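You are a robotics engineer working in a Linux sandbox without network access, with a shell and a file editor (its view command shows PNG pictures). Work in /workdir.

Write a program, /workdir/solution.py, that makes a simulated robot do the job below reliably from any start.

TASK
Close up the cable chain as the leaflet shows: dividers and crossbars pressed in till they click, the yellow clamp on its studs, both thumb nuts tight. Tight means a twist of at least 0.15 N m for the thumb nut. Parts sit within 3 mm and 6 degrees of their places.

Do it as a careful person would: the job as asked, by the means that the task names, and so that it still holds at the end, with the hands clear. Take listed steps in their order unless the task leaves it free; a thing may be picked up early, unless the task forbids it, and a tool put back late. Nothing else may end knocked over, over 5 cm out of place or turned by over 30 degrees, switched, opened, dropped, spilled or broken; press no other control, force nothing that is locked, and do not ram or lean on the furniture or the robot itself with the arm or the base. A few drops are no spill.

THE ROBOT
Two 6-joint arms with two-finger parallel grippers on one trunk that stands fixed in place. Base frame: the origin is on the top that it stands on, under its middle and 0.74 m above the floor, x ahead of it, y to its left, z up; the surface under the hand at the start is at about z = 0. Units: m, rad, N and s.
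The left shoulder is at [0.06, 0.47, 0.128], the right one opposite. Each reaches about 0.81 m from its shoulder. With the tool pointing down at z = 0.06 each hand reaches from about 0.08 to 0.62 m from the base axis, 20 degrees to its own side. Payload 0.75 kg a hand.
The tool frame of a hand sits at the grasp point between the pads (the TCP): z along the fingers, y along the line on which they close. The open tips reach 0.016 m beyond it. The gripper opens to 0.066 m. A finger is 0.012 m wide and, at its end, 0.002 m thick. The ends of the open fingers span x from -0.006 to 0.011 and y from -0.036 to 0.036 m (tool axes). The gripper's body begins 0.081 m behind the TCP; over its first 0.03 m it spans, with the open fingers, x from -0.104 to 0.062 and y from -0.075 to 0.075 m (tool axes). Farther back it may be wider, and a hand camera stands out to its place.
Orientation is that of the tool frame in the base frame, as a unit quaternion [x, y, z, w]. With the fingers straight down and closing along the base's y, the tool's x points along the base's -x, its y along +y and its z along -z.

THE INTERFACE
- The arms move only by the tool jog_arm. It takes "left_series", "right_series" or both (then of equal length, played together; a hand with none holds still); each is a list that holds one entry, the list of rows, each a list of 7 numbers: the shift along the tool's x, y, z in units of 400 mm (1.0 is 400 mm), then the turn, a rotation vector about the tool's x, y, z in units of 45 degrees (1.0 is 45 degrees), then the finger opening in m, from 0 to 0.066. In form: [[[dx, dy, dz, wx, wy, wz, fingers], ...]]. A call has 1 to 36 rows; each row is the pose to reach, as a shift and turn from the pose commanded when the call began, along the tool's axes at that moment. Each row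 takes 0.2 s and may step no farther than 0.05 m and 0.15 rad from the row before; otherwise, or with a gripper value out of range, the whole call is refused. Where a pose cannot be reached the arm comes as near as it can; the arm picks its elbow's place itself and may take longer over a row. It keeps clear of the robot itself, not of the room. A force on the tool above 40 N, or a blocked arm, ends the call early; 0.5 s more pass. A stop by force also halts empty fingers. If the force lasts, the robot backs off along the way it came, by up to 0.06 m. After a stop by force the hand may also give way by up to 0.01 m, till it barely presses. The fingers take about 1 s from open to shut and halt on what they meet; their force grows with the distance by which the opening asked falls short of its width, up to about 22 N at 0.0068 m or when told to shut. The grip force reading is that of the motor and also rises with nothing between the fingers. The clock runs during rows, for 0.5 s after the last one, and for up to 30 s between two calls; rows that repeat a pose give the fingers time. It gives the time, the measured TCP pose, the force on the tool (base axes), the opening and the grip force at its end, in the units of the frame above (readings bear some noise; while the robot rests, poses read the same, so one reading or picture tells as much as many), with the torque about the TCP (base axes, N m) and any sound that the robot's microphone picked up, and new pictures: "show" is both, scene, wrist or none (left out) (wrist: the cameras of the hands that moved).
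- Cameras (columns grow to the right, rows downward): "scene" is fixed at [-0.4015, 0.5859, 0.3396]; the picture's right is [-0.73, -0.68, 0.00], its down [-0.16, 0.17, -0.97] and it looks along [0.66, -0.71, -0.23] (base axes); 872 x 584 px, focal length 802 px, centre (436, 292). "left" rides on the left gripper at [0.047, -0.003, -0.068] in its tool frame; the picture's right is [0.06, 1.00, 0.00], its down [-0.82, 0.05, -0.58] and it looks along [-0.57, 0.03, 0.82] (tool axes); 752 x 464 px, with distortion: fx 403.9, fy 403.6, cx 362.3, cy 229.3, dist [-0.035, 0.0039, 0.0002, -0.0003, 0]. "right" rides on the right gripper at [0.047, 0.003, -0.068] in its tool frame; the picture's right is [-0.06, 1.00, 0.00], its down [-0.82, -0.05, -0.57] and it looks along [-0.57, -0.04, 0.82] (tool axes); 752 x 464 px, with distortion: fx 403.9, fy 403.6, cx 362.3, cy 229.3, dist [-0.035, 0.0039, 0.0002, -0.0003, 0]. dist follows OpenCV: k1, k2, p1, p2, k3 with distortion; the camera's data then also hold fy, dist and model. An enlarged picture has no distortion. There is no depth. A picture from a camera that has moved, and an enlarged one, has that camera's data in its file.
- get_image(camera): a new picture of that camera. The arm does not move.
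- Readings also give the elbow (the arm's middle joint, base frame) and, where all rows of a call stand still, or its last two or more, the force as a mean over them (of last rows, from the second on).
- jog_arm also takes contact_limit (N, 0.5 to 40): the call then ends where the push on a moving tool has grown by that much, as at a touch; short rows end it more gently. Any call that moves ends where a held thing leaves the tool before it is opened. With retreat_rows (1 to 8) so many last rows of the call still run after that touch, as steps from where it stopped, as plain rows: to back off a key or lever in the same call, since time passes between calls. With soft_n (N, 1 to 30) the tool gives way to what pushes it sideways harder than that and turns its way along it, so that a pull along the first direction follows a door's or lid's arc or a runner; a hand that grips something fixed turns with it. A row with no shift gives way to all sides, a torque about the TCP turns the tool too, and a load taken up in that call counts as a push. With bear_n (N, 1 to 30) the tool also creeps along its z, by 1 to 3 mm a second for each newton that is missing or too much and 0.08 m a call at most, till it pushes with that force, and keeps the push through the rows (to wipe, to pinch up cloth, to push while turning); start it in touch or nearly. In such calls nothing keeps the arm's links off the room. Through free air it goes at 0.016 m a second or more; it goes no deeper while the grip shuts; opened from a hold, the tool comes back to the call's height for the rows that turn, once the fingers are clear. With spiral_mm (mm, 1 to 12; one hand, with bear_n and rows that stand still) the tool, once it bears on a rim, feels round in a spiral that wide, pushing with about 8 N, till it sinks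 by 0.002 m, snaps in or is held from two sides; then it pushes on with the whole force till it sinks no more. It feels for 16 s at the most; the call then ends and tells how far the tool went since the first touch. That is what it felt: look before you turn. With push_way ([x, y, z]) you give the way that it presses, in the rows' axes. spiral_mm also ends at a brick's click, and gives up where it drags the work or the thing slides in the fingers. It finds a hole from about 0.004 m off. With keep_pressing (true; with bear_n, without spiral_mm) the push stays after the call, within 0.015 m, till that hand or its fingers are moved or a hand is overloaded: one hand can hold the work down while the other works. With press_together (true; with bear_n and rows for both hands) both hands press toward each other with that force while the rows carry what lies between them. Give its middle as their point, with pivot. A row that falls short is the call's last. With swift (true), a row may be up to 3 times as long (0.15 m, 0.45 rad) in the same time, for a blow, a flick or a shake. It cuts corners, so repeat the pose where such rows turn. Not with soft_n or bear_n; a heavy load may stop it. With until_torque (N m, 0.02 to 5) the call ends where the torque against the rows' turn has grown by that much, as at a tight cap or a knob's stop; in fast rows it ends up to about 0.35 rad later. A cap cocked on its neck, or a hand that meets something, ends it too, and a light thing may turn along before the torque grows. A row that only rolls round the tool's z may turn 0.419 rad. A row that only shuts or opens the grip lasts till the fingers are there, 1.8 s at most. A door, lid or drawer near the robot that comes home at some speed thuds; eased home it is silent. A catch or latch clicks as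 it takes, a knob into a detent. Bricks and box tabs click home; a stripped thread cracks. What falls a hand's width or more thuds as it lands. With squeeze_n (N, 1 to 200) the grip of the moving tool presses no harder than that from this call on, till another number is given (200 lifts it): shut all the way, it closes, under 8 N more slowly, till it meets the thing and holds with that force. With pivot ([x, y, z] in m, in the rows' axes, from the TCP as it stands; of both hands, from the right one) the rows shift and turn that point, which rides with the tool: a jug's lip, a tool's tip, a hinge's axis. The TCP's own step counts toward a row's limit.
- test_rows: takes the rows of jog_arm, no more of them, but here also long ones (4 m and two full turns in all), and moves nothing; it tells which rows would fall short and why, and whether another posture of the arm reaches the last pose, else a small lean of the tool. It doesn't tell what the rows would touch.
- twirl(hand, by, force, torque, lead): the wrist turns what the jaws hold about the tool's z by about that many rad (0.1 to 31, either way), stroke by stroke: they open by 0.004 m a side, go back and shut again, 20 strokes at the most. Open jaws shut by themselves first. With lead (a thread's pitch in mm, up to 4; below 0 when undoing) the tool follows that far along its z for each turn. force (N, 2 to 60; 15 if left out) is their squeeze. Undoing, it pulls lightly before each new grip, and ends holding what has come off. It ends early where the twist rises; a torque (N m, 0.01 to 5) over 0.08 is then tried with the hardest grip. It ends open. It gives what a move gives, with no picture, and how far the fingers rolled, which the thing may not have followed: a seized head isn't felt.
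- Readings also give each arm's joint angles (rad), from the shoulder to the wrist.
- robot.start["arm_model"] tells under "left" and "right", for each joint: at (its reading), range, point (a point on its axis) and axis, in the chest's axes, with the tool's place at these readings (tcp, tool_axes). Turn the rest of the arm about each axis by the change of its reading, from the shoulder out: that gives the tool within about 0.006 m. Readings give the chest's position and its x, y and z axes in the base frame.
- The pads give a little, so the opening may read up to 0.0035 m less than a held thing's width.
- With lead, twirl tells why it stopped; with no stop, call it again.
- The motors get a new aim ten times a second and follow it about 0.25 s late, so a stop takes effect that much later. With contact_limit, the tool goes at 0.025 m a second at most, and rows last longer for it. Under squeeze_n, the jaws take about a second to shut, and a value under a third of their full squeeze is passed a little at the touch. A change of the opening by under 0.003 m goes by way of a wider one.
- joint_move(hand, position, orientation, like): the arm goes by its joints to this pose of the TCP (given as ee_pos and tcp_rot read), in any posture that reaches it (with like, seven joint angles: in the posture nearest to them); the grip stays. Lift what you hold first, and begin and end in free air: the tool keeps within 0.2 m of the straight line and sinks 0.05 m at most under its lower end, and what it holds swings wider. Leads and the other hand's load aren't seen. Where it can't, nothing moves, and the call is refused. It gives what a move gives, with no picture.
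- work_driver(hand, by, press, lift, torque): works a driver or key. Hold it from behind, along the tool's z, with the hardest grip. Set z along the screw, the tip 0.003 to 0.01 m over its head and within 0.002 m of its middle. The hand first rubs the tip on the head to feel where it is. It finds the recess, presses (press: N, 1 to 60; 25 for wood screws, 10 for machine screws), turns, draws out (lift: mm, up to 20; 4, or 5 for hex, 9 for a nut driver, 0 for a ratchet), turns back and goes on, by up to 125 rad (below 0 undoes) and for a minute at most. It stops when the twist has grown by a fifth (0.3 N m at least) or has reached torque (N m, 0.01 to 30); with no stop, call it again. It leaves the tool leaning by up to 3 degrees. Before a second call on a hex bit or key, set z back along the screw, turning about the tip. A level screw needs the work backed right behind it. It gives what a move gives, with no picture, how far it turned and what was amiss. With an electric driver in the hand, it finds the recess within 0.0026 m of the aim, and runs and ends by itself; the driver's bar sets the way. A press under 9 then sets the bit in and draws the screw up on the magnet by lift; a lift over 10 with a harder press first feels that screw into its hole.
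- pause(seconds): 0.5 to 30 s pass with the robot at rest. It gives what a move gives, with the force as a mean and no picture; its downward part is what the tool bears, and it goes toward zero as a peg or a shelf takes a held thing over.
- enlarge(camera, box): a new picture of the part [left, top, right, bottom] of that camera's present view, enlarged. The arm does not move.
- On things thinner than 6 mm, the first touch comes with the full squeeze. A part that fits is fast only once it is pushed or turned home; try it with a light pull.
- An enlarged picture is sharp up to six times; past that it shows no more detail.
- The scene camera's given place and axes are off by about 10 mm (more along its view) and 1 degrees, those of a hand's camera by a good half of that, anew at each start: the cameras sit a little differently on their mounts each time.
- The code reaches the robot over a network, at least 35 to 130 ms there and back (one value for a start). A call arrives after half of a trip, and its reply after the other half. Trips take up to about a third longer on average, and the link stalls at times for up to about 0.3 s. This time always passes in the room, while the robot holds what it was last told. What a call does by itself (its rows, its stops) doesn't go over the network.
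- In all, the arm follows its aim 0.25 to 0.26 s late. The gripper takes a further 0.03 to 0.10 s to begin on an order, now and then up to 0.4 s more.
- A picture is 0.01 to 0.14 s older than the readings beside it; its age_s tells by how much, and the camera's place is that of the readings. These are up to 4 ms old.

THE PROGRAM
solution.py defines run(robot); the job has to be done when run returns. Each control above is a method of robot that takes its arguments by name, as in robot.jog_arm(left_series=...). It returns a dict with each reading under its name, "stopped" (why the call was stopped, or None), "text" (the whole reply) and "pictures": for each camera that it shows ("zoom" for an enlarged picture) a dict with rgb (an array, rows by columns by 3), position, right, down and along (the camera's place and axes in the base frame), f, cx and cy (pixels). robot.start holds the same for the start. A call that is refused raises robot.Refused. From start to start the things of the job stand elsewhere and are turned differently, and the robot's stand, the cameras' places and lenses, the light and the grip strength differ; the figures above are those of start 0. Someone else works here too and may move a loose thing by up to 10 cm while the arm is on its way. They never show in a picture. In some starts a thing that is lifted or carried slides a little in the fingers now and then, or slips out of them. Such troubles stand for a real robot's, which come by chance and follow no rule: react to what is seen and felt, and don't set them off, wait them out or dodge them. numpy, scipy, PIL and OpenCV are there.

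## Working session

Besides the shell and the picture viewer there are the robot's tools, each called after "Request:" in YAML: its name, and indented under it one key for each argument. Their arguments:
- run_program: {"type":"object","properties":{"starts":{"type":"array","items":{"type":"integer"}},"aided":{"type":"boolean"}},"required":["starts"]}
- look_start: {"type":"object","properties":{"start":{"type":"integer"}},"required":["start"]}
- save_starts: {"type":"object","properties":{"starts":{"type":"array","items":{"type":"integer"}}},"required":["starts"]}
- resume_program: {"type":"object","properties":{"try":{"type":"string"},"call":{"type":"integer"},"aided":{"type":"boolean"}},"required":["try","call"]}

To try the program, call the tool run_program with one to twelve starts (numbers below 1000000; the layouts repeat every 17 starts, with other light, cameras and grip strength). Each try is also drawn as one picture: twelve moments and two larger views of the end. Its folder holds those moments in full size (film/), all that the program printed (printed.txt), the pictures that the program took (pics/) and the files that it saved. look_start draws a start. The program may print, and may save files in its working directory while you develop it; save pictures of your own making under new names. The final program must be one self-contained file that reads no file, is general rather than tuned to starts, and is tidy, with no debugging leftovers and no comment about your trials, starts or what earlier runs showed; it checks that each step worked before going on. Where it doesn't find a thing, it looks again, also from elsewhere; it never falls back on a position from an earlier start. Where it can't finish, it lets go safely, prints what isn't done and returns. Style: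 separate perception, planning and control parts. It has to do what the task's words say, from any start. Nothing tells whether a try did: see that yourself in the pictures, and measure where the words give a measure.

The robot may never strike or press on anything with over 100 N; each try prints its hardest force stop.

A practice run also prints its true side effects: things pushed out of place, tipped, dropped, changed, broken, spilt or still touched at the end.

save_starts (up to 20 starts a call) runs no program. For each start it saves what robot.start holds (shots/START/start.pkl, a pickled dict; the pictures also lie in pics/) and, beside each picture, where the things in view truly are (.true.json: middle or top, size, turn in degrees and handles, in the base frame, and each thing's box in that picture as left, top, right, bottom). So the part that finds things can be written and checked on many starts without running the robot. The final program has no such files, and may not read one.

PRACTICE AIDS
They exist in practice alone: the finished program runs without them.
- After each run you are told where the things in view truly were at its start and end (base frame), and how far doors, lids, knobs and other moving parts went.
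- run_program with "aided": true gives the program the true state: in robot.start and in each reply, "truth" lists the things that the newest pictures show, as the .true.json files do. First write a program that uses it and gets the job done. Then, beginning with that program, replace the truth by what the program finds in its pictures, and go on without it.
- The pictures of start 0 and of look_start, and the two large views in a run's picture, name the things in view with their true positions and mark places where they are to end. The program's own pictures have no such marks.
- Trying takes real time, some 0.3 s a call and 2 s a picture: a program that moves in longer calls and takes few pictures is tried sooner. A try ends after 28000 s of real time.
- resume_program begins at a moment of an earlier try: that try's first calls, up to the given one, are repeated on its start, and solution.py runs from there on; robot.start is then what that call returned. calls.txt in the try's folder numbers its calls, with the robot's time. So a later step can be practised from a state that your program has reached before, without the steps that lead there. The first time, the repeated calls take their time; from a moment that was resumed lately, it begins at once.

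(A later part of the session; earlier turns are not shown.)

```bash
cd /workdir/dev; cat src/e_arm.py src/g_bench.py
```

```text
# ======================================================================================
# Control: kinematics, calibration and moves
# ======================================================================================

SIDES = ('left', 'right')
MOVING_JOINTS = [0, 1, 3, 4, 5, 6]
TRIM_JOINTS = [0, 4, 5]
DOWN = np.diag([-1.0, 1.0, -1.0, 1.0])
WIDE_OPEN = 0.066


class Kinematics:
    """An arm's chain of joints as the robot describes it."""

    def __init__(self, description, chest):
        self.rest, self.limits, points, axes = (np.array(description[key])[MOVING_JOINTS]
                                                for key in ('at', 'range', 'point', 'axis'))
        self.points, self.axes = points + chest, unit(axes)
        self.skews = np.cross(np.eye(3), self.axes[:, None])
        tool = Rotation.from_matrix(np.array(description['tool_axes']).T)
        self.tool = pose(np.add(description['tcp'], chest), tool.as_rotvec())

    def forward(self, joints):
        """The tool's pose and its Jacobian in the base frame."""
        t, step, points, axes = np.eye(4), np.eye(4), np.zeros((6, 3)), np.zeros((6, 3))
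        for k, (angle, skew) in enumerate(zip(joints - self.rest, self.skews)):
            points[k], axes[k] = carry(t, self.points[k]), t[:3, :3] @ self.axes[k]
            step[:3, :3] = np.eye(3) + np.sin(angle) * skew + (1 - np.cos(angle)) * skew @ skew
            step[:3, 3] = self.points[k] - step[:3, :3] @ self.points[k]
            t = t @ step
        t = t @ self.tool
        return t, np.vstack([np.cross(axes, t[:3, 3] - points).T, axes.T])

    def solve(self, target, joints):
        """The joint angles next to the given ones that come closest to the target."""
        joints = joints.copy()
        for _ in range(25):
            reached, jacobian = self.forward(joints)
            miss = np.r_[target[:3, 3] - reached[:3, 3], rotvec_of(target @ inverse(reached))]
            if np.abs(miss).max() < 1e-5:
                break
            step = np.linalg.solve(jacobian.T @ jacobian + 1e-6 * np.eye(6), jacobian.T @ miss)
            joints += step / max(1.0, np.abs(step).max() / 0.5)
        return joints

    def rough_posture(self, target):
        """Joint angles with the elbow up from which to solve for a pose."""
        way = target[:3, 3] - self.points[0]
        rest_way = self.tool[:3, 3] - self.points[0]
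        swing = wrap(np.arctan2(way[1], way[0]) - np.arctan2(rest_way[1], rest_way[0]), 2 * np.pi)
        joints = np.array([self.rest[0] + swing * self.axes[0, 2], 0.4, 1.2, 0.0, 1.5, 0.0])
        roll = rotvec_of(inverse(self.forward(joints)[0]) @ target)[2]
        joints[5] = roll * np.sign(self.axes[5] @ self.tool[:3, 2])
        return joints


class Calibration:
    """A Kalman filter for the station's true pose and for what each arm misreads.

    An arm's errors are six joint offsets, the give of shoulder and elbow under their load, and
    a small displacement of the hand on the wrist.
    """

    ARM_DOUBT = np.r_[[0.035] * 6, 0.015, 0.015, [1.2 * MM] * 3, [0.006] * 3]
    STATION_DOUBT = np.array([0.03, 0.03, 0.002, 0.003, 0.003, 0.1])
    DRIFT = np.r_[[0.001] * 6, 0, 0, [0.3 * MM] * 3, [0.0005] * 3]
    SLOT = {'left': slice(6, 20), 'right': slice(20, 34)}

    def __init__(self, kinematics):
        self.kinematics = kinematics
        self.state = np.zeros(34)
        self.doubt = np.diag(np.r_[self.STATION_DOUBT, self.ARM_DOUBT, self.ARM_DOUBT] ** 2)
        self.first_guess = np.eye(4)
        self.last_joints = {}

    @property
    def station(self):
        return self.first_guess @ pose(self.state[:3], self.state[3:6])

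    def hand(self, side, joints):
        """Where the hand truly is at these joint readings, and how that depends on the state."""
        errors, arm = self.state[self.SLOT[side]], self.kinematics[side]
        load = -arm.forward(joints)[1][2, 1:3]
        tool, jacobian = arm.forward(joints + errors[:6] + np.r_[0, errors[6:8] * load, 0, 0, 0])
        change = np.zeros((6, len(self.state)))
        change[:, self.SLOT[side]] = np.c_[jacobian, jacobian[:, 1:3] * load,
                                           np.kron(np.eye(2), tool[:3, :3])]
        return tool @ pose(errors[8:11], errors[11:]), change

    def joints(self, side, hand, near):
        """The joint readings at which the hand truly has this pose."""
        arm, joints = self.kinematics[side], near
        for _ in range(3):
            error = inverse(self.hand(side, joints)[0]) @ arm.forward(joints)[0]
            joints = arm.solve(hand @ error, joints)
        return joints

    def _expect(self, side, joints):
        """The station's pose in the hand's frame, and how that changes with the state."""
        hand, change = self.hand(side, joints)
        station = self.station
        at_station = change[:3] + np.cross(change[3:].T, (station - hand)[:3, 3]).T
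        change = -np.vstack([station[:3, :3].T @ at_station, station[:3, :3].T @ change[3:]])
        change[:, :6] = np.eye(6)
        return inverse(hand) @ station, change

    def sighting_doubt(self, side, joints):
        """A generous covariance for where the station will be seen from the hand."""
        change, doubt = self._expect(side, joints)[1], self.doubt.copy()
        doubt[self.SLOT[side], self.SLOT[side]] += np.diag(self.DRIFT ** 2)
        return 16 * change @ doubt @ change.T

    def learn(self, side, joints, seen, doubt):
        """Take in the station's pose as seen from the hand, with that sighting's covariance."""
        travel = np.abs(joints - self.last_joints.get(side, joints)).max()
        self.last_joints[side] = joints
        slot = self.SLOT[side]
        self.doubt[slot, slot] += np.diag(self.DRIFT ** 2) * min(0.1 + 2 * travel, 1.0)
        before = self.state.copy()
        for _ in range(3):
            expected, change = self._expect(side, joints)
            miss = twist_of(inverse(expected) @ seen) + change @ (self.state - before)
            gain = self.doubt @ change.T @ np.linalg.inv(change @ self.doubt @ change.T + doubt)
            self.state = before + gain @ miss
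        self.doubt = self.doubt - gain @ change @ self.doubt


class Arm:
    """One arm's readings and moves. Its poses are true poses of the hand in the station's frame.

    Friction holds each joint until its command lies beyond a band around a neutral value.
    `neutral` is a running estimate of that value, and `command` one of the last command.
    """

    NEUTRAL = np.array([0.0, -0.006, 0.0, 0.0, -0.003, 0.0])
    NEUTRAL_RANGE = np.array([0.01, 0.012, 0.015, 0.022, 0.016, 0.012])
    BAND = np.array([0.0022, 0.022, 0.008, 0.0015, 0.0035, 0.003])
    STIFFNESS = np.array([270.0, 225.0])

    def __init__(self, robot, side, calibration):
        self.robot, self.side, self.calibration = robot, side, calibration
        self.kinematics = calibration.kinematics[side]
        self.opening = WIDE_OPEN
        self.neutral = self.NEUTRAL.copy()
        self.clicks = 0
        self.read(robot.start)
        self.command = self.joints.copy()

    def read(self, reply):
        """Take over a reply; the joints are blended from the rounded pose and angles in it."""
        self.reply = reply
        angles = np.array(reply[self.side + '_joint angles'])[MOVING_JOINTS]
        tool, jacobian = self.kinematics.forward(angles)
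        read = Rotation.from_quat(reply[self.side + '_tcp_rot']).as_rotvec()
        miss = np.r_[reply[self.side + '_ee_pos'] - tool[:3, 3],
                     rotvec_of(pose(rotvec=read) @ inverse(tool))]
        weighted = jacobian.T * [100, 100, 100, 1, 1, 1]
        self.joints = angles + np.linalg.solve(weighted @ jacobian + np.eye(6), weighted @ miss)
        self.gap = reply[self.side + '_finger_gap']
        self.twist = -np.dot(reply[self.side + '_moment'], tool[:3, 2])
        self.clicks += reply['text'].count('snap') - reply['text'].count('pop')

    def hand_at(self, joints):
        return inverse(self.calibration.station) @ self.calibration.hand(self.side, joints)[0]

    @property
    def hand(self):
        return self.hand_at(self.joints)

    @property
    def fingertips(self):
        return carry(self.hand, FINGERTIP)

    @property
    def shoulder(self):
        return carry(inverse(self.calibration.station), self.kinematics.points[1])

    @property
    def lag(self):
        return self.command - self.joints

    def posture(self, hand):
        """The joint readings at which the hand has this pose, or None if it is out of reach."""
        hand = self.calibration.station @ hand
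        joints = self.calibration.joints(self.side, hand, self.kinematics.rough_posture(hand))
        distance, angle = apart(self.calibration.hand(self.side, joints)[0], hand)
        limits = self.kinematics.limits
        inside = np.all((joints > limits[:, 0] + 0.08) & (joints < limits[:, 1] - 0.08))
        return joints if inside and distance < MM and angle < 0.5 else None

    def lead_for(self, way, share=1.0):
        """The lead that moves each joint the given way, or that rests it where that is zero."""
        return self.neutral + share * self.BAND * np.sign(way)

    def _rows(self, commands):
        """The commands with more put in between wherever a step is too long for one row."""
        rows, before = [], self.command
        for command in commands:
            distance, angle = apart(*(self.kinematics.forward(c)[0] for c in (before, command)))
            only_rolls = np.abs(command - before)[:5].max() < 1e-9
            count = 1 + int(max(distance / 0.049, angle / (23.5 if only_rolls else 8.4)))
            rows += list(np.linspace(before, command, count + 1)[1:])
            before = command
        return rows

    def _call(self, control, **arguments):
        try:
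            self.read(control(**arguments))
        except self.robot.Refused as refusal:
            raise Mishap(f'{self.side} arm refused a move: {refusal}') from refusal

    def anchor(self):
        """Rest the arm where it is by an absolute command, so that the command is known exactly."""
        self.command = self.joints + self.neutral
        tool = self.kinematics.forward(self.command)[0]
        self._call(self.robot.joint_move, hand=self.side, position=tool[:3, 3].tolist(),
                   orientation=Rotation.from_matrix(tool[:3, :3]).as_quat().tolist(),
                   like=np.insert(self.joints, 2, 0.0).tolist())

    def play(self, commands, **options):
        """Run through joint commands, one a row. Tells whether they ran to their end."""
        commands = self._rows(commands)
        for first in range(0, len(commands), 36):
            part = commands[first:first + 36]
            back = inverse(self.kinematics.forward(self.command)[0])
            twists = [twist_of(back @ self.kinematics.forward(c)[0]) for c in part]
            rows = [[*(t[:3] / 0.4).tolist(), *(t[3:] / (np.pi / 4)).tolist(), float(self.opening)]
                    for t in twists]
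            self._call(self.robot.jog_arm, **{self.side + '_series': [rows]}, **options)
            self.command = self.joints.copy() if self.reply['stopped'] else part[-1]
            if self.reply['stopped']:
                return False
            if 'out of reach' in self.reply['text']:
                self.anchor()
                raise Mishap(f'{self.side} arm fell short of its goal')
        return True

    def must_play(self, commands):
        if not self.play(commands):
            raise Mishap(f'{self.side} arm stopped: {self.reply["stopped"]}')

    def line(self, start, end, step):
        """Joint commands that lead the tool in a straight line, starting and ending gently."""
        a, b = self.kinematics.forward(start)[0], self.kinematics.forward(end)[0]
        length = np.linalg.norm(b[:3, 3] - a[:3, 3])
        sweep = np.abs(end - start)
        rolling = max(sweep[3], abs(end[5] - start[5] - (end[0] - start[0])), sweep[5] - sweep[0])
        count = int(np.ceil(1.25 * max(length / step, apart(a, b)[1] / 7.5, rolling / 0.14, 0.1)))
        commands = []
        for share in np.arange(1, count + 1) / count:
            share = 0.5 * share + 0.5 * share * share * (3 - 2 * share)
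            joints = start + share * (end - start)
            target = self.kinematics.forward(joints)[0]
            target[:3, 3] = a[:3, 3] + share * (b[:3, 3] - a[:3, 3])
            commands.append(self.kinematics.solve(target, joints))
        return commands

    def move(self, *hands, step=0.045):
        """Go through free air in straight lines, and learn the joints' neutral values from it."""
        commands, joints, command, before = [], self.joints, self.command, self.hand
        for hand in hands:
            distance, angle = apart(before, hand)
            goal = (self.calibration.joints(self.side, self.calibration.station @ hand, joints)
                    if distance < 0.03 and angle < 10 else self.posture(hand))
            if goal is None:
                raise Mishap(f'{self.side} arm cannot reach its goal')
            path = [joints, *self.line(joints, goal, step)]
            way = goal - path[-5:][0]
            way[np.abs(way) < 0.001] = 0.0
            commands += self.line(command, goal + self.lead_for(way), step)
            joints, command, before = goal, commands[-1], hand
        self.must_play(commands + [command])
        if apart(self.hand, hands[-1])[0] > 0.025:
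            raise Mishap(f'{self.side} arm is held up')
        way *= ((np.abs(way) > 0.006) | (len(hands) == 1)) & (distance < 0.1 and angle < 20)
        self._learn_neutral(0.5 * (self.lag - self.lead_for(way)) * (way != 0))

    def _learn_neutral(self, change):
        self.neutral = self.NEUTRAL + np.clip(self.neutral + change - self.NEUTRAL,
                                              -self.NEUTRAL_RANGE, self.NEUTRAL_RANGE)

    def grip(self, opening):
        self.opening = opening
        self.must_play([self.command])

    def relax(self):
        """Stop pushing, wherever the hand is."""
        self.must_play([self.joints + self.neutral])

    def landing(self, held, goal, radius):
        """How far from a goal a held frame would land if the shoulder alone lowered it.

        The third number is the turn about the vertical as an arc of the given radius. Also gives
        how the three change with the waist and with the wrist's pitch and roll.
        """
        hand, goal = self.calibration.station @ self.hand, self.calibration.station @ goal
        jacobian = self.kinematics.forward(self.joints)[1]
        rates = jacobian[:3] + np.cross(jacobian[3:].T, hand[:3, :3] @ held[:3, 3]).T
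        fall = np.c_[np.eye(2), -rates[:2, 1] / rates[2, 1]]
        miss = np.r_[fall @ (hand @ held - goal)[:3, 3], rotvec_of(hand @ held @ inverse(goal))[2]]
        scale = np.array([1, 1, radius])
        return miss * scale, np.vstack([fall @ rates, jacobian[5]])[:, TRIM_JOINTS] * scale[:, None]

    def aim(self, held, goal, radius, tolerance=0.5 * MM, tries=10):
        """Trim waist and wrist until the held frame would land on the goal.

        The robot overlooks tiny changes of its command, so each trim comes with a nudge to the
        shoulder that stays within that joint's friction.
        """
        for attempt in range(tries):
            miss, rates = self.landing(held, goal, radius)
            if np.abs(miss).max() < tolerance * (1 + 0.06 * attempt):
                return
            trim = -np.linalg.solve(rates, miss)
            way = np.zeros(6)
            way[TRIM_JOINTS] = trim * (np.abs(trim) * np.linalg.norm(rates, axis=0) > 0.7 * tolerance)
            command = self.joints + 0.9 * way + self.lead_for(way, 0.7)
            self.must_play([command - 0.008 * np.eye(6)[1], command])
            self._learn_neutral(0.25 * (self.lag - self.lead_for(way, 0.7)) * (way != 0))

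    def sink(self, depth, force=0.0):
        """Lower the hand by the shoulder alone, and press with a force where it is held up."""
        levers = -self.kinematics.forward(self.joints)[1][2]
        way = np.eye(6)[1] * max(depth, 0.3 * MM) / levers[1]
        start = self.joints + self.lead_for(way)
        way[1:3] += force * levers[1:3] / self.STIFFNESS
        self.must_play([start + way / 2, start + way])
        overshoot = max(0.0, self.lead_for(way)[1] - self.lag[1])
        self._learn_neutral(-0.7 * overshoot * np.eye(6)[1])

    def roll(self, angle, pace=0.4, **options):
        """Turn the hand about its own axis, by `pace` rad a row. Tells whether it went all the way."""
        count = max(1, int(np.ceil(abs(angle) / pace)))
        end = self.command + np.eye(6)[5] * angle
        return self.play(np.linspace(self.command, end, count + 1)[1:], **options)


# ======================================================================================
# Perception: what lies where on the bench
# ======================================================================================

class Kind:
    """A kind of loose part. Sizes are given in mm, angles in degrees.

    `width` is what the fingers span and `rest` how high its middle lies on the table. It looks
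    the same after a turn by `symmetry`. Each of the `holds` is a place for the fingertips in its
    frame with the hand's heading, the best one first. Lowered onto its seat, it first touches
    at the height `touch`, has gone in at `engaged`, and has to fit `radius` from its middle.
    `slack` tells how far from where it was last seen it is looked for.
    """

    def __init__(self, name, model, pattern, width, rest, symmetry, holds, touch, engaged, radius,
                 slack):
        self.name, self.model, self.pattern = name, model, pattern
        self.symmetry, self.holds = symmetry, holds
        self.width, self.rest, self.radius = width * MM, rest * MM, radius * MM
        self.touch, self.engaged = touch * MM, engaged * MM
        self.slack = np.r_[np.multiply(slack[:3], MM), np.radians(slack[3:])]

    def alike(self, a, b, distance, angle):
        """Whether two poses of such a part differ by less than a distance and an angle."""
        between = inverse(a) @ b
        yaw = wrap(heading(between), self.symmetry) * (self.symmetry > 90)
        tilt = np.degrees(np.arccos(np.clip(between[2, 2], -1, 1)))
        return np.linalg.norm(between[:3, 3]) < distance and np.hypot(yaw, tilt) < angle


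DIVIDERS = Kind('divider', DIVIDER, None, width=4, rest=22, symmetry=180, holds=[(0, 0, 2, 0)],
                touch=7, engaged=4, radius=7, slack=(2, 3, 1.2, 3, 3, 5))
CROSSBARS = Kind('crossbar', CROSSBAR, blob_pattern('grey', 22, 110, 11, range(-90, 90, 10)),
                 width=21.8, rest=4, symmetry=180, holds=[(0, y, -2, -90) for y in (24, 6, 36)],
                 touch=7.8, engaged=3, radius=53, slack=(10, 10, 6, 6, 6, 10))
CLAMPS = Kind('clamp', CLAMP, blob_pattern('yellow', 24, 144, 15, range(-90, 90, 10)),
              width=24, rest=9, symmetry=180, holds=[(0, y, -3, 90) for y in (-28, -8, -44)],
              touch=32, engaged=28.5, radius=58, slack=(10, 10, 3, 2, 2, 10))
NUTS = Kind('thumb nut', NUT, blob_pattern('dark', 23, 23, 12, [0]),
            width=23.3, rest=8, symmetry=15, holds=[(-2.5, 0, z, 15) for z in (-2, 2)],
            touch=14, engaged=10.5, radius=3, slack=(10, 10, 3, 3, 3, 30))

# Where the parts belong, in the order of the leaflet's steps.
SEATS = {
    DIVIDERS: [shift(x * MM, y * MM, 0.023) @ turn(z=90) for x, y in SLOTS],
    CROSSBARS: [shift(0, y * MM, 0.050) @ turn(z=90) for y in OPEN_LINKS],
    CLAMPS: [shift(0, STUDS[0][1] * MM, 0.025) @ turn(z=90)],
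    NUTS: [shift(x * MM, y * MM, 0.042) for x, y in STUDS],
}
RACK_SEATS = [shift(RACK_X * MM, y * MM, 0.026) for y in RACK_PLACES]
STRAYS = [np.eye(4), shift(x=0.006), shift(x=-0.006), shift(y=0.006), shift(y=-0.006), shift(z=0.008)]


class Part:
    """A part with its pose, and the hand's poses at which it could not be taken."""

    def __init__(self, kind, placed):
        self.kind, self.placed = kind, placed
        self.failed_holds = []


class Bench:
    """What is known about the things on the bench, in the station's frame."""

    def __init__(self, calibration):
        self.calibration = calibration
        self.loose, self.fitted = [], []
        self.leaflet = None
        self.last_lost = {}

    def of(self, kind):
        return [part for part in self.loose if part.kind is kind]

    def known(self, without=()):
        """All known things as pairs of model and pose."""
        things = [(STATION, np.eye(4)), (ROBOT, inverse(self.calibration.station))]
        things += [(LEAFLET, self.leaflet)] if self.leaflet is not None else []
        return things + [(part.kind.model, part.placed) for part in self.loose + self.fitted
                         if part not in without]

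    def missing(self, kind):
        return len(SEATS[kind]) - sum(part.kind is kind for part in self.loose + self.fitted)

    def within_reach(self, point):
        point = carry(self.calibration.station, point)
        return any(np.linalg.norm(point - arm.points[1]) < 0.7
                   for arm in self.calibration.kinematics.values())

    def _fit_station(self, view, others, reaches, start=None, slack=(0.05,) * 3 + (0.15,) * 3):
        return view.fit(STATION, np.eye(4), slack, self.known()[1:] + others, start, reaches=reaches)

    def _learn(self, view, fit):
        trusted = fit.support > 0.55 and fit.count > 120
        if trusted:
            self.calibration.learn(view.eye.arm.side, view.joints,
                                   inverse(view.hand) @ fit.placed, 4 * fit.doubt)
        return trusted

    def sight(self, view, others=()):
        """Improve the calibration with a view of the station. Tells whether it was recognised."""
        doubt = self.calibration.sighting_doubt(view.eye.arm.side, view.joints)
        return any(self._learn(view, self._fit_station(view, list(others), reaches, slack=slack))
                   for reaches, slack in (((12, 5, 3), doubt), ((30, 14, 6, 3), 4 * doubt)))

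    def find_station(self, views):
        """Find the station in the views of one hand that is not calibrated yet."""
        matches = [(score, placed, view) for view in views for score, placed
                   in STATION_PATTERN.search(Tones(view, []).charts(STATION_PATTERN), 0.12, 1)]
        matches.sort(key=lambda match: -match[0])
        fits = [(self._fit_station(view, [], (24, 12, 6, 3), placed @ shift(y=slip * MM)), view)
                for _, placed, view in matches[:2] for slip in (0, -PITCH, PITCH)]
        if not fits:
            return False
        fit, best = max(fits, key=lambda pair: pair[0].support ** 2 * pair[0].count)
        if not self.calibration.last_joints:
            level = shift(*fit.placed[:2, 3]) @ turn(z=heading(fit.placed))
            self.calibration.first_guess, fit.placed = level, inverse(level) @ fit.placed
        if not self._learn(best, fit):
            return False
        for _, _, view in matches:
            if view is not best:
                self.sight(view)
        return True

    def find_leaflet(self, views):
        """The leaflet stands behind the chain, where the bare table is seen to end."""
        charts = np.array([Tones(view, self.known()).chart('table', 0) for view in views])
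        bare = np.where(charts.max(0) > 0.5, 1, charts.min(0))
        bare[(CHART[..., 0] < 0.065) | (CHART[..., 0] > 0.25)] = 0
        for _, placed in LEAFLET_PATTERN.search({'table': bare}, 0.3, 1):
            self.leaflet = placed

    def fit(self, view, part, starts=(np.eye(4),), reaches=(10, 5, 3), slack=None):
        """The best fit of a part about where it is thought to be, or None if it is not there.

        `starts` are changes of its pose to begin from, tried until one fits well.
        """
        fits = []
        for start in starts:
            fits.append(view.fit(part.kind.model, part.placed @ start,
                                 part.kind.slack if slack is None else slack, self.known([part]),
                                 reaches=reaches, spacing=2.5))
            if fits[-1].support > 0.78 and fits[-1].count > 40:
                break
        return max((fit for fit in fits if fit.support > 0.5 and fit.count > 15), default=None,
                   key=lambda fit: fit.support + 0.06 * (fit is fits[0]))

    def find_again(self, view, part, reaches):
        """Bring a part's pose up to date. If it is not there any more, look for it in the view."""
        fit = self.fit(view, part, STRAYS, reaches)
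        if fit is None:
            self.loose.remove(part)
            self.last_lost[part.kind] = part.placed[:3, 3]
            self.discover([view], [part.kind])
            raise Mishap(f'a {part.kind.name} is not where it was')
        part.placed = fit.placed

    def _admit(self, kind, placed, views):
        """Add a part if one of the views bears it out and it is not known already."""
        fits = [fit for view in views if (fit := self.fit(view, Part(kind, placed)))]
        if fits:
            placed = min(fits, key=lambda fit: np.trace(fit.doubt[:3, :3]) / fit.support ** 4).placed
            if all(part.kind is not kind or apart(part.placed, placed)[0] > 0.018
                   for part in self.loose + self.fitted):
                self.loose.append(Part(kind, placed))
                return self.loose[-1]
        return None

    def find_dividers(self, views):
        """Add the dividers that stand in the rack."""
        for placed in RACK_SEATS + SEATS[DIVIDERS] * (DIVIDERS in self.last_lost):
            if part := self._admit(DIVIDERS, placed, views):
                part.placed = placed if DIVIDERS.alike(part.placed, placed, 4 * MM, 8) else part.placed

    def discover(self, views, kinds, levels=(0.0,)):
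        """Add new parts that the views show lying on the table or at other levels."""
        tones = [Tones(view, self.known()) for view in views]
        for kind, level in itertools.product(kinds, levels):
            if kind.pattern is None:
                self.find_dividers(views[-1::-3])
                continue
            charts = np.array([each.chart(*kind.pattern.tones, kind.pattern.height + level)
                               for each in tones])
            merged = dict.fromkeys(kind.pattern.tones, np.clip(charts.sum(0), -1, 1))
            for _, placed in kind.pattern.search(merged, 0.55):
                if not self.within_reach(placed[:3, 3]):
                    continue
                near = np.linalg.norm(CHART - placed[:2, 3], axis=-1) < kind.radius + 0.01
                shown = np.maximum(charts[:, near], 0).sum(1)
                self._admit(kind, shift(z=kind.rest + level) @ placed,
                            [views[k] for k in np.argsort(-shown)[:3] if shown[k] > 0])
```

```bash
cd /workdir/dev; cat src/h_plan.py src/i_skill.py
```

```text
# ======================================================================================
# Planning: grips, routes and viewpoints
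# ======================================================================================

NEVER = np.inf
LEAN_COSTS = {0: 0.0, -10: 0.6, 10: 0.7, -20: 1.6, 20: 1.9}
MARGIN_COSTS = {6 * MM: 0.0, 3 * MM: 1.0, 1 * MM: 2.5}
RELAY_COST = 2.5
RELEASE_MARGIN = 4.3 * MM
TRAVEL_HEIGHT = 0.095
LANE_X = -0.08
NUT_STEP = np.pi / 6

# Points on the gripper's body and camera, with some room to spare.
BODY = np.vstack([box('unknown', (-108, 66), (-78, 78), (-200, -79)).surface(20 * MM),
                  box('unknown', (25, 75), (-25, 25), (-80, -55)).surface(12 * MM)])


@functools.cache
def hull(opening):
    """Points on the outside of the hand at an opening in m."""
    side = opening / 2 / MM + 32
    fingers = np.vstack([s.surface(3 * MM) for s in fingers_model(opening).solids[::2]])
    return np.vstack([fingers, box('unknown', (-28, 22), (-side, side), (-80, -41)).surface(12 * MM),
                      BODY])


def downward(x, y, z, yaw, lean=0.0):
    """The hand with its fingertips at a point, leaning about the line on which they close."""
    return shift(x, y, z) @ turn(z=yaw) @ DOWN @ turn(y=lean) @ shift(*-FINGERTIP)


def grips_of(kind):
    """The poses that a part may have in the hand, with their costs, the cheapest first."""
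    grips = [(0.9 * rank + cost, inverse(downward(x * MM, y * MM, z * MM, yaw, lean)))
             for rank, (x, y, z, yaw) in enumerate(kind.holds) for lean, cost in LEAN_COSTS.items()]
    return sorted(grips, key=lambda grip: grip[0])


def turns_of(kind):
    return [turn(z=angle) for angle in range(0, 360, kind.symmetry)]


def cheapest(options, otherwise=None):
    """The option whose first entry is the least."""
    return min(options, key=lambda option: option[0], default=otherwise)


def clearance(points, things, enough):
    return min((model.distance(carry(inverse(placed), points), enough) for model, placed in things),
               default=enough)


class Transfer:
    """How an arm is to take a part and where it is to put it.

    `grip` is the part's pose in the hand once it is `turned` into a pose that looks the same.
    """

    def __init__(self, cost, arm, part, grip, turned, margin, goal):
        self.cost, self.arm, self.part, self.grip = cost, arm, part, grip
        self.turned, self.margin, self.goal = turned, margin, goal
        self.final = True

    @property
    def grasp(self):
        return self.part.placed @ self.turned @ inverse(self.grip)


class Planner:
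    """Chooses arms, grips and ways by what they cost in reach and in room for the hand."""

    def __init__(self, bench, arms):
        self.bench, self.arms = bench, arms

    @staticmethod
    def strain(arm, hand):
        """What it costs an arm to work at a pose and just above it."""
        cost = 0.0
        for height in (0.025, 0.0):
            joints = arm.posture(shift(z=height) @ hand)
            if joints is None or joints[2] < 0.25:
                return NEVER
            cost = max(cost, 10 * max(0.0, 0.6 - joints[2]) + 5 * max(0.0, abs(joints[5]) - 2.6))
        return cost

    def crowding(self, hand, opening, without=(), wanted=4 * MM):
        """What it costs that the hand comes close to other things."""
        room = clearance(carry(hand, hull(opening)), self.bench.known(without), wanted)
        return NEVER if room < -1.5 * MM else 3 * (1 - room / wanted) ** 2

    def _taking(self, arm, grip, part, bound):
        """The cost, turn and finger margin of the best way to take a part with a grip."""
        best = bound, None, None
        for turned in turns_of(part.kind):
            hand = part.placed @ turned @ inverse(grip)
            cost = self.strain(arm, hand) + 0.1 * apart(hand, arm.hand)[1] / 180
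            cost += 1.5 * sum(distance < 8 * MM and angle < 8
                              for distance, angle in (apart(hand, h) for h in part.failed_holds))
            for margin, narrowness in MARGIN_COSTS.items():
                if cost + narrowness < best[0]:
                    crowding = self.crowding(hand, part.kind.width + 2 * margin, [part])
                    best = cheapest([best, (cost + narrowness + crowding, turned, margin)])
        return best

    def putting(self, arm, grip, kind, place, parts=(), height=0.0):
        """The cost and pose of the best way to bring a part to a place with a grip.

        The camera should face the middle of the station, as that is what it steers by.
        """
        best = NEVER, None
        for turned in turns_of(kind):
            hand = shift(z=height) @ place @ turned @ inverse(grip)
            cost = self.strain(arm, hand) + 0.15 - 0.15 * unit(hand[:2, 3]) @ hand[:2, 0]
            if cost < best[0]:
                cost += self.crowding(hand, kind.width + 2 * RELEASE_MARGIN, parts, 2 * MM)
                best = cheapest([best, (cost, place @ turned)])
        return best

    def transfer(self, parts, place, arms, height=0.0, bound=NEVER):
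        """The best way for one arm to bring one of the parts to a place, or None.

        The part is let go of at `height` above that place.
        """
        best, kind = None, parts[0].kind
        for (grip_cost, grip), arm in itertools.product(grips_of(kind), arms):
            if grip_cost >= bound:
                break
            put_cost, goal = self.putting(arm, grip, kind, place, parts, height)
            for part in parts:
                cost = grip_cost + put_cost + apart(part.placed, place)[0]
                if cost < bound:
                    take_cost, turned, margin = self._taking(arm, grip, part, bound - cost)
                    if turned is not None:
                        bound = cost + take_cost
                        best = Transfer(bound, arm, part, grip, turned, margin, goal)
        return best

    def spots(self, kind, without=()):
        """Free places on the rack where a part can be left, those best for both arms first."""
        places = RACK_SEATS if kind is DIVIDERS else [
            shift(RACK_X * MM, y * MM, RACK_TOP * MM + kind.rest) for y in range(-88, 89, 44)]
        outline = np.vstack([solid.surface(5 * MM) for solid in kind.model.solids])
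        others = [(part.kind.model, part.placed) for part in self.bench.loose if part not in without]
        return sorted((place for place in places
                       if clearance(carry(place, outline), others, 0.03) > 0.025),
                      key=lambda place: abs((self.bench.calibration.station @ place)[1, 3]))

    def set_aside(self, parts, arms):
        """The best way to put one of the parts on the rack, or None."""
        for spot in self.spots(parts[0].kind):
            plan = self.transfer(parts, spot, arms)
            if plan:
                plan.final = False
                return plan
        return None

    def delivery(self, parts, seat):
        """The next transfer on the way to a seat: straight there, or to the rack first."""
        kind = parts[0].kind
        height = kind.engaged if kind in (CLAMPS, NUTS) else 0.0
        best = self.transfer(parts, seat, self.arms, height)
        for spot in self.spots(kind)[:2]:
            bound = (best.cost if best else NEVER) - RELAY_COST
            onward = bound > 0 and self.transfer([Part(kind, spot)], seat, self.arms, height, bound)
            first = onward and self.transfer(parts, spot, self.arms, 0.0, bound - onward.cost)
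            if first:
                best, first.final = first, False
                best.cost += onward.cost + RELAY_COST
        return best

    def touching(self, point, yaws, arms, without):
        """The arm and pose with which shut fingertips best come down on a point, or None."""
        options = [(cost + self.strain(arm, hand), arm, hand) for lean, cost in LEAN_COSTS.items()
                   for hand in (downward(*point, yaw, lean) for yaw in yaws) for arm in arms]
        cost, arm, hand = cheapest(
            [(cost + 0.3 * apart(hand, arm.hand)[1] / 180 + self.crowding(hand, 0.0, without), arm, hand)
             for cost, arm, hand in options if cost < NEVER], (NEVER, None, None))
        return (arm, hand) if cost < NEVER else None

    def strokes(self, point):
        """For turning a nut with the fingertips at a point: the arm, its pose at the beginning
        of a stroke, and the longest stroke that keeps the hand clear of the leaflet."""
        options = []
        for arm in self.arms:
            hands = [shift(*point) @ turn(z=yaw) @ DOWN @ shift(z=-FINGERTIP[2])
                     for yaw in range(0, 360, 15)]
            postures = [(joints, hand) for hand in hands if (joints := arm.posture(hand)) is not None]
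            postures.sort(key=lambda pair: pair[0][5])
            for free, run in itertools.groupby(postures, lambda pair: pair[0][2] > 0.25 and clearance(
                    carry(pair[1], BODY), self.bench.known(), 0.01) > 2 * MM):
                run = list(run)
                stroke = NUT_STEP * min((len(run) - 1) // 2, 9)
                if free and stroke > 0:
                    spare = (len(run) - 1 - round(2 * stroke / NUT_STEP)) // 2
                    options.append((1 / stroke + max(0.0, 0.6 - run[0][0][2]), arm, run[spare][1], stroke))
        if not options:
            raise Mishap('no arm can turn the nut')
        return cheapest(options)[1:]

    def lookout(self, point, preferred_yaw):
        """An arm and a pose from which its camera looks down on a point, or None."""
        options = []
        for arm, yaw, (lean, cost) in itertools.product(self.arms, range(0, 360, 45),
                                                        ((20, 0.0), (0, 0.5), (-20, 1.5))):
            hand = downward(0, 0, 0, yaw, lean)
            hand = shift(*(point - carry(hand, (-0.035, 0, 0.15)))) @ hand
            cost += self.strain(arm, hand) + abs(wrap(yaw - preferred_yaw)) / 90
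            if cost < NEVER and carry(hand, FINGERTIP)[2] > TRAVEL_HEIGHT:
                options.append((cost + self.crowding(hand, WIDE_OPEN, wanted=0.02), arm, hand))
        cost, arm, hand = cheapest(options, (NEVER, None, None))
        return (arm, hand) if cost < NEVER else None

    @staticmethod
    def drawn_in(arm, hand):
        """The pose itself or, if that is too far, the next one toward the shoulder."""
        inward = unit((arm.shoulder - hand[:3, 3]) * (1, 1, 0))
        for pull in np.arange(0, 0.25, 0.01):
            joints = arm.posture(shift(*inward * pull) @ hand)
            if joints is not None and joints[2] > 0.25:
                return shift(*inward * pull) @ hand
        raise Mishap(f'{arm.side} arm finds no way')

    def tall_things(self):
        return [(model, placed) for model, placed in self.bench.known() if model in (ROBOT, LEAFLET)]

    def viewpoint(self, arm, hand, back):
        """A pose drawn back toward the camera's side as far as there is room, for a better view."""
        hands = [self.drawn_in(arm, hand @ shift(x=share * back)) for share in (1, 0.5, 0)]
        return max(hands, key=lambda hand: clearance(carry(hand, BODY), self.tall_things(), 5 * MM))

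    def route(self, arm, goal):
        """Poses that lead up, over everything on the bench and down to a goal.

        Where the straight way passes the leaflet or the robot too closely, it takes a lane
        between the two.
        """
        ends = [self.drawn_in(arm, shift(z=max(0.0, TRAVEL_HEIGHT - carry(hand, FINGERTIP)[2])) @ hand)
                for hand in (arm.hand, goal)]
        tall = self.tall_things()
        wanted = min(clearance(carry(hand, BODY), tall, 0.017) for hand in ends) - 2 * MM
        options = []
        for by_lane in ((), (0,), (1,), (0, 1)):
            try:
                way = [ends[0], *(self.drawn_in(arm, shift(LANE_X - ends[k][0, 3]) @ ends[k])
                                  for k in by_lane), ends[1]]
            except Mishap:
                continue
            postures = [arm.posture(hand) for hand in way]
            room = min(clearance(carry(arm.hand_at(joints), BODY), tall, 0.02)
                       for a, b in zip(postures, postures[1:]) for joints in arm.line(a, b, 0.03))
            options.append((-room, way))
            if room >= wanted:
                break
        way = [arm.hand, *cheapest(options)[1]]
        return [hand for before, hand in zip(way, way[1:])
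                if not np.allclose(hand, before, atol=MM) and not np.allclose(hand, goal, atol=MM)] + [goal]


# ======================================================================================
# Control: what one arm can do
# ======================================================================================

NUDGES = np.array([(0, 0), (0, 0), (0.9, 0), (-0.9, 0), (0, 0.9), (0, -0.9)]) * MM
SLIPS = [np.eye(4), shift(x=0.005), shift(x=-0.005), shift(z=0.005), turn(y=10), turn(y=-10)]
GRIP_SLACK = np.r_[2.5 * MM, 0.8 * MM, 2 * MM, np.radians([1.0, 3.0, 1.0])]
PRESS_FORCES = (4, 8, 12, 16, 20, 25)
TIGHT, TIGHT_ENOUGH = 0.30, 0.22


class Worker:
    """An arm with its camera. `load` is the part that it holds, `grip` that part's pose in the hand."""

    def __init__(self, arm, bench, planner):
        self.arm, self.eye, self.bench, self.planner = arm, Eye(arm), bench, planner
        self.load, self.grip = None, np.eye(4)

    def travel(self, hand):
        self.arm.move(*self.planner.route(self.arm, hand))

    def rise(self, height, step=0.03):
        self.arm.move(self.planner.drawn_in(self.arm, shift(z=height) @ self.arm.hand), step=step)

    def look(self):
        """A new view, which also refreshes the calibration where it shows the station."""
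        view = self.eye.shoot()
        self.bench.sight(view, [(self.load.kind.model, view.hand @ self.grip)] if self.load else [])
        return view

    def feels(self, kind):
        """Whether the shut fingers stand as far apart as such a part is wide."""
        return max(kind.width - 4 * MM, 1.2 * MM) < self.arm.gap < kind.width + 2 * MM

    def approach(self, plan):
        """Look at a part from above. Tells whether it lies as the plan took it to."""
        part, before = plan.part, plan.part.placed
        self.arm.opening = part.kind.width + 2 * plan.margin
        part.failed_holds.append(plan.grasp)
        self.travel(self.planner.viewpoint(self.arm, shift(z=0.07) @ plan.grasp, 0.025))
        part.failed_holds.pop()
        self.bench.find_again(self.look(), part, (24, 12, 5, 3))
        return part.kind.alike(before, part.placed, 6 * MM, 8)

    def pick(self, plan):
        """Take a part that the hand has approached."""
        arm, part, kind = self.arm, plan.part, plan.part.kind
        span = part.placed[2, 3] + kind.model.high[2] - carry(plan.grasp, FINGERTIP)[2]
        part.failed_holds.append(plan.grasp)
        arm.move(shift(z=span + 0.012) @ plan.grasp, step=0.03)
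        self.bench.find_again(self.look(), part, (14, 6, 3))
        if plan.margin < 4 * MM:
            arm.move(shift(z=span + 4 * MM) @ plan.grasp, step=0.03)
            tips = shift(*FINGERTIP)
            arm.aim(tips, shift(z=span) @ plan.grasp @ tips, 0.012)
            arm.sink((arm.hand - plan.grasp)[2, 3], 2)
        else:
            arm.move(shift(z=1 * MM) @ plan.grasp, step=0.015)
        if (arm.hand - plan.grasp)[2, 3] > 2 * MM:
            arm.sink((arm.hand - plan.grasp)[2, 3])
        arm.relax()
        sideways, _, deep, _, pitch, _ = twist_of(
            inverse(arm.hand) @ part.placed @ plan.turned @ inverse(plan.grip))
        arm.grip(0.0)
        if not self.feels(kind):
            raise Mishap(f'missed the {kind.name}')
        self.bench.loose.remove(part)
        self.load, self.grip = part, pose((sideways, 0, deep), (0, pitch, 0)) @ plan.grip
        part.failed_holds.clear()
        self.rise(0.02, step=0.012)

    def check_grip(self):
        """Measure in a new view how the load lies in the fingers."""
        kind, view = self.load.kind, self.look()
        if not self.feels(kind):
            raise Mishap(f'lost the {kind.name}')
        slack = np.kron(np.eye(2), np.abs(self.grip[:3, :3].T)) @ GRIP_SLACK
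        slack[5] = kind.slack[5] if kind is NUTS else slack[5]
        tips = inverse(self.grip) @ shift(*FINGERTIP)
        fit = self.bench.fit(view, Part(kind, view.hand @ self.grip),
                             [tips @ slip @ inverse(tips) for slip in SLIPS], (36, 18, 8, 3), slack)
        if fit is None:
            raise Mishap(f'cannot see the {kind.name} in the fingers')
        self.grip = inverse(view.hand) @ fit.placed

    def height_over(self, goal):
        return (self.arm.hand @ self.grip - goal)[2, 3]

    def holding_at(self, goal, height):
        """The hand's pose that holds the load at a height over a goal."""
        return shift(z=height) @ goal @ inverse(self.grip)

    def insert(self, goal):
        """Bring the load over its seat and lower it until it has gone in."""
        arm, kind = self.arm, self.load.kind
        foot = shift(z=kind.model.low[2])
        self.travel(self.holding_at(goal, kind.touch + 0.025))
        self.check_grip()
        for nudge in NUDGES:
            arm.move(self.holding_at(goal, kind.touch + 5 * MM), step=0.03)
            self.check_grip()
            arm.aim(self.grip @ foot, shift(*nudge, kind.touch) @ goal @ foot, kind.radius)
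            arm.sink(self.height_over(goal) - kind.touch + 3 * MM)
            arm.sink(np.clip(self.height_over(goal) - kind.engaged + 2 * MM, 0, 3 * MM), 2)
            if self.height_over(goal) < kind.engaged:
                return
        raise Mishap(f'the {kind.name} does not go in')

    def release(self, placed=None):
        """Let go of the load, which is a loose part from then on, and return it."""
        part, self.load = self.load, None
        part.placed = self.arm.hand @ self.grip if placed is None else placed
        self.bench.loose.append(part)
        self.arm.sink(0.0, 1)
        self.arm.grip(part.kind.width + 2 * RELEASE_MARGIN)
        return part

    def lay_down(self, goal):
        """Put the load on the rack."""
        if self.load.kind is DIVIDERS:
            self.insert(goal)
        else:
            self.travel(self.holding_at(goal, 0.02))
            self.check_grip()
            self.arm.move(self.holding_at(goal, 3 * MM), step=0.02)
        self.arm.sink(self.height_over(goal))
        self.release()
        self.rise(0.03)

    def press(self):
        """Press down ever harder until something clicks. Tells whether it did."""
        clicks = self.arm.clicks
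        for force in PRESS_FORCES:
            self.arm.sink(1 * MM, force)
            if self.arm.clicks > clicks:
                return True
        return False

    def touch(self, hand):
        """Bring the shut fingertips down to a pose, where they meet something."""
        arm, over = self.arm, shift(z=8 * MM) @ hand
        arm.opening = 0.0
        if apart(arm.hand, over)[0] < 0.06 and arm.fingertips[2] > carry(over, FINGERTIP)[2]:
            arm.move(over, step=0.02)
        else:
            self.travel(over)
        arm.grip(0.0)
        tips = shift(*FINGERTIP)
        arm.aim(tips, hand @ tips, 0.005, tolerance=1.2 * MM)
        arm.sink((arm.hand - hand)[2, 3])

    def press_on(self, hand):
        """Press with the shut fingertips at a pose. Tells whether something clicked."""
        clicks = self.arm.clicks
        self.touch(hand)
        if self.arm.clicks == clicks:
            self.press()
        self.arm.relax()
        return self.arm.clicks > clicks

    def inspect(self, part):
        """Step back from a part just worked on, and see where it is."""
        arm = self.arm
        clear = max(part.placed[2, 3] + part.kind.model.high[2], WALL_TOP * MM) + 0.012
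        raised = shift(z=max(clear - arm.fingertips[2], 0.012)) @ arm.hand
        back = (0.035 if part.kind is CROSSBARS else 0.006) * (arm.gap < MM or part.kind is NUTS)
        arm.opening = max(arm.opening, 0.03) if arm.gap < MM else arm.opening
        arm.move(self.planner.drawn_in(arm, raised),
                 self.planner.viewpoint(arm, shift(z=0.008) @ raised, back), step=0.025)
        self.bench.find_again(self.look(), part, (16, 6, 3))

    def centre(self, hand):
        """Bring the open fingers back around a nut's axis where they have strayed."""
        arm, tips = self.arm, shift(z=FINGERTIP[2])
        for _ in range(3):
            miss = (arm.hand @ tips - hand @ tips)[:3, 3]
            if np.linalg.norm(miss[:2]) < 1.6 * MM and abs(miss[2]) < 3.5 * MM:
                return
            arm.move(shift(z=4 * MM) @ hand, step=0.02)
            arm.aim(tips, hand @ tips, 0.003, tolerance=0.7 * MM)
            arm.sink((arm.hand - hand)[2, 3])

    def tighten(self):
        """Turn on in small steps while the twist grows. Tells whether the nut is tight."""
        arm, twists = self.arm, []
        while len(twists) < 9 and max(twists, default=0) < TIGHT:
            arm.must_play([arm.command + 0.08 * np.eye(6)[5]] * 4)
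            twists.append(arm.twist)
        return max(twists) > TIGHT_ENOUGH

    def screw(self, start, stroke):
        """Run a nut down its stud stroke by stroke, from the hand's pose `start`, and tighten it."""
        arm, wide = self.arm, NUTS.width + 2 * RELEASE_MARGIN
        arm.opening = wide
        self.travel(shift(z=0.03) @ start)
        self.look()
        arm.move(shift(z=4 * MM) @ start, step=0.02)
        turned, stiff = 0.0, False
        while turned < 70:
            self.centre(start)
            first = arm.joints[5]
            arm.grip(0.0)
            if not self.feels(NUTS):
                raise Mishap('the nut is not between the fingers')
            tight = stiff and self.tighten()
            stiff = not stiff and not arm.roll(stroke, pace=0.3, until_torque=0.15)
            arm.grip(wide)
            if tight:
                return
            turned += max(arm.joints[5] - first, 1.0)
            arm.roll(first - arm.joints[5])
        raise Mishap('the nut does not get tight')
```

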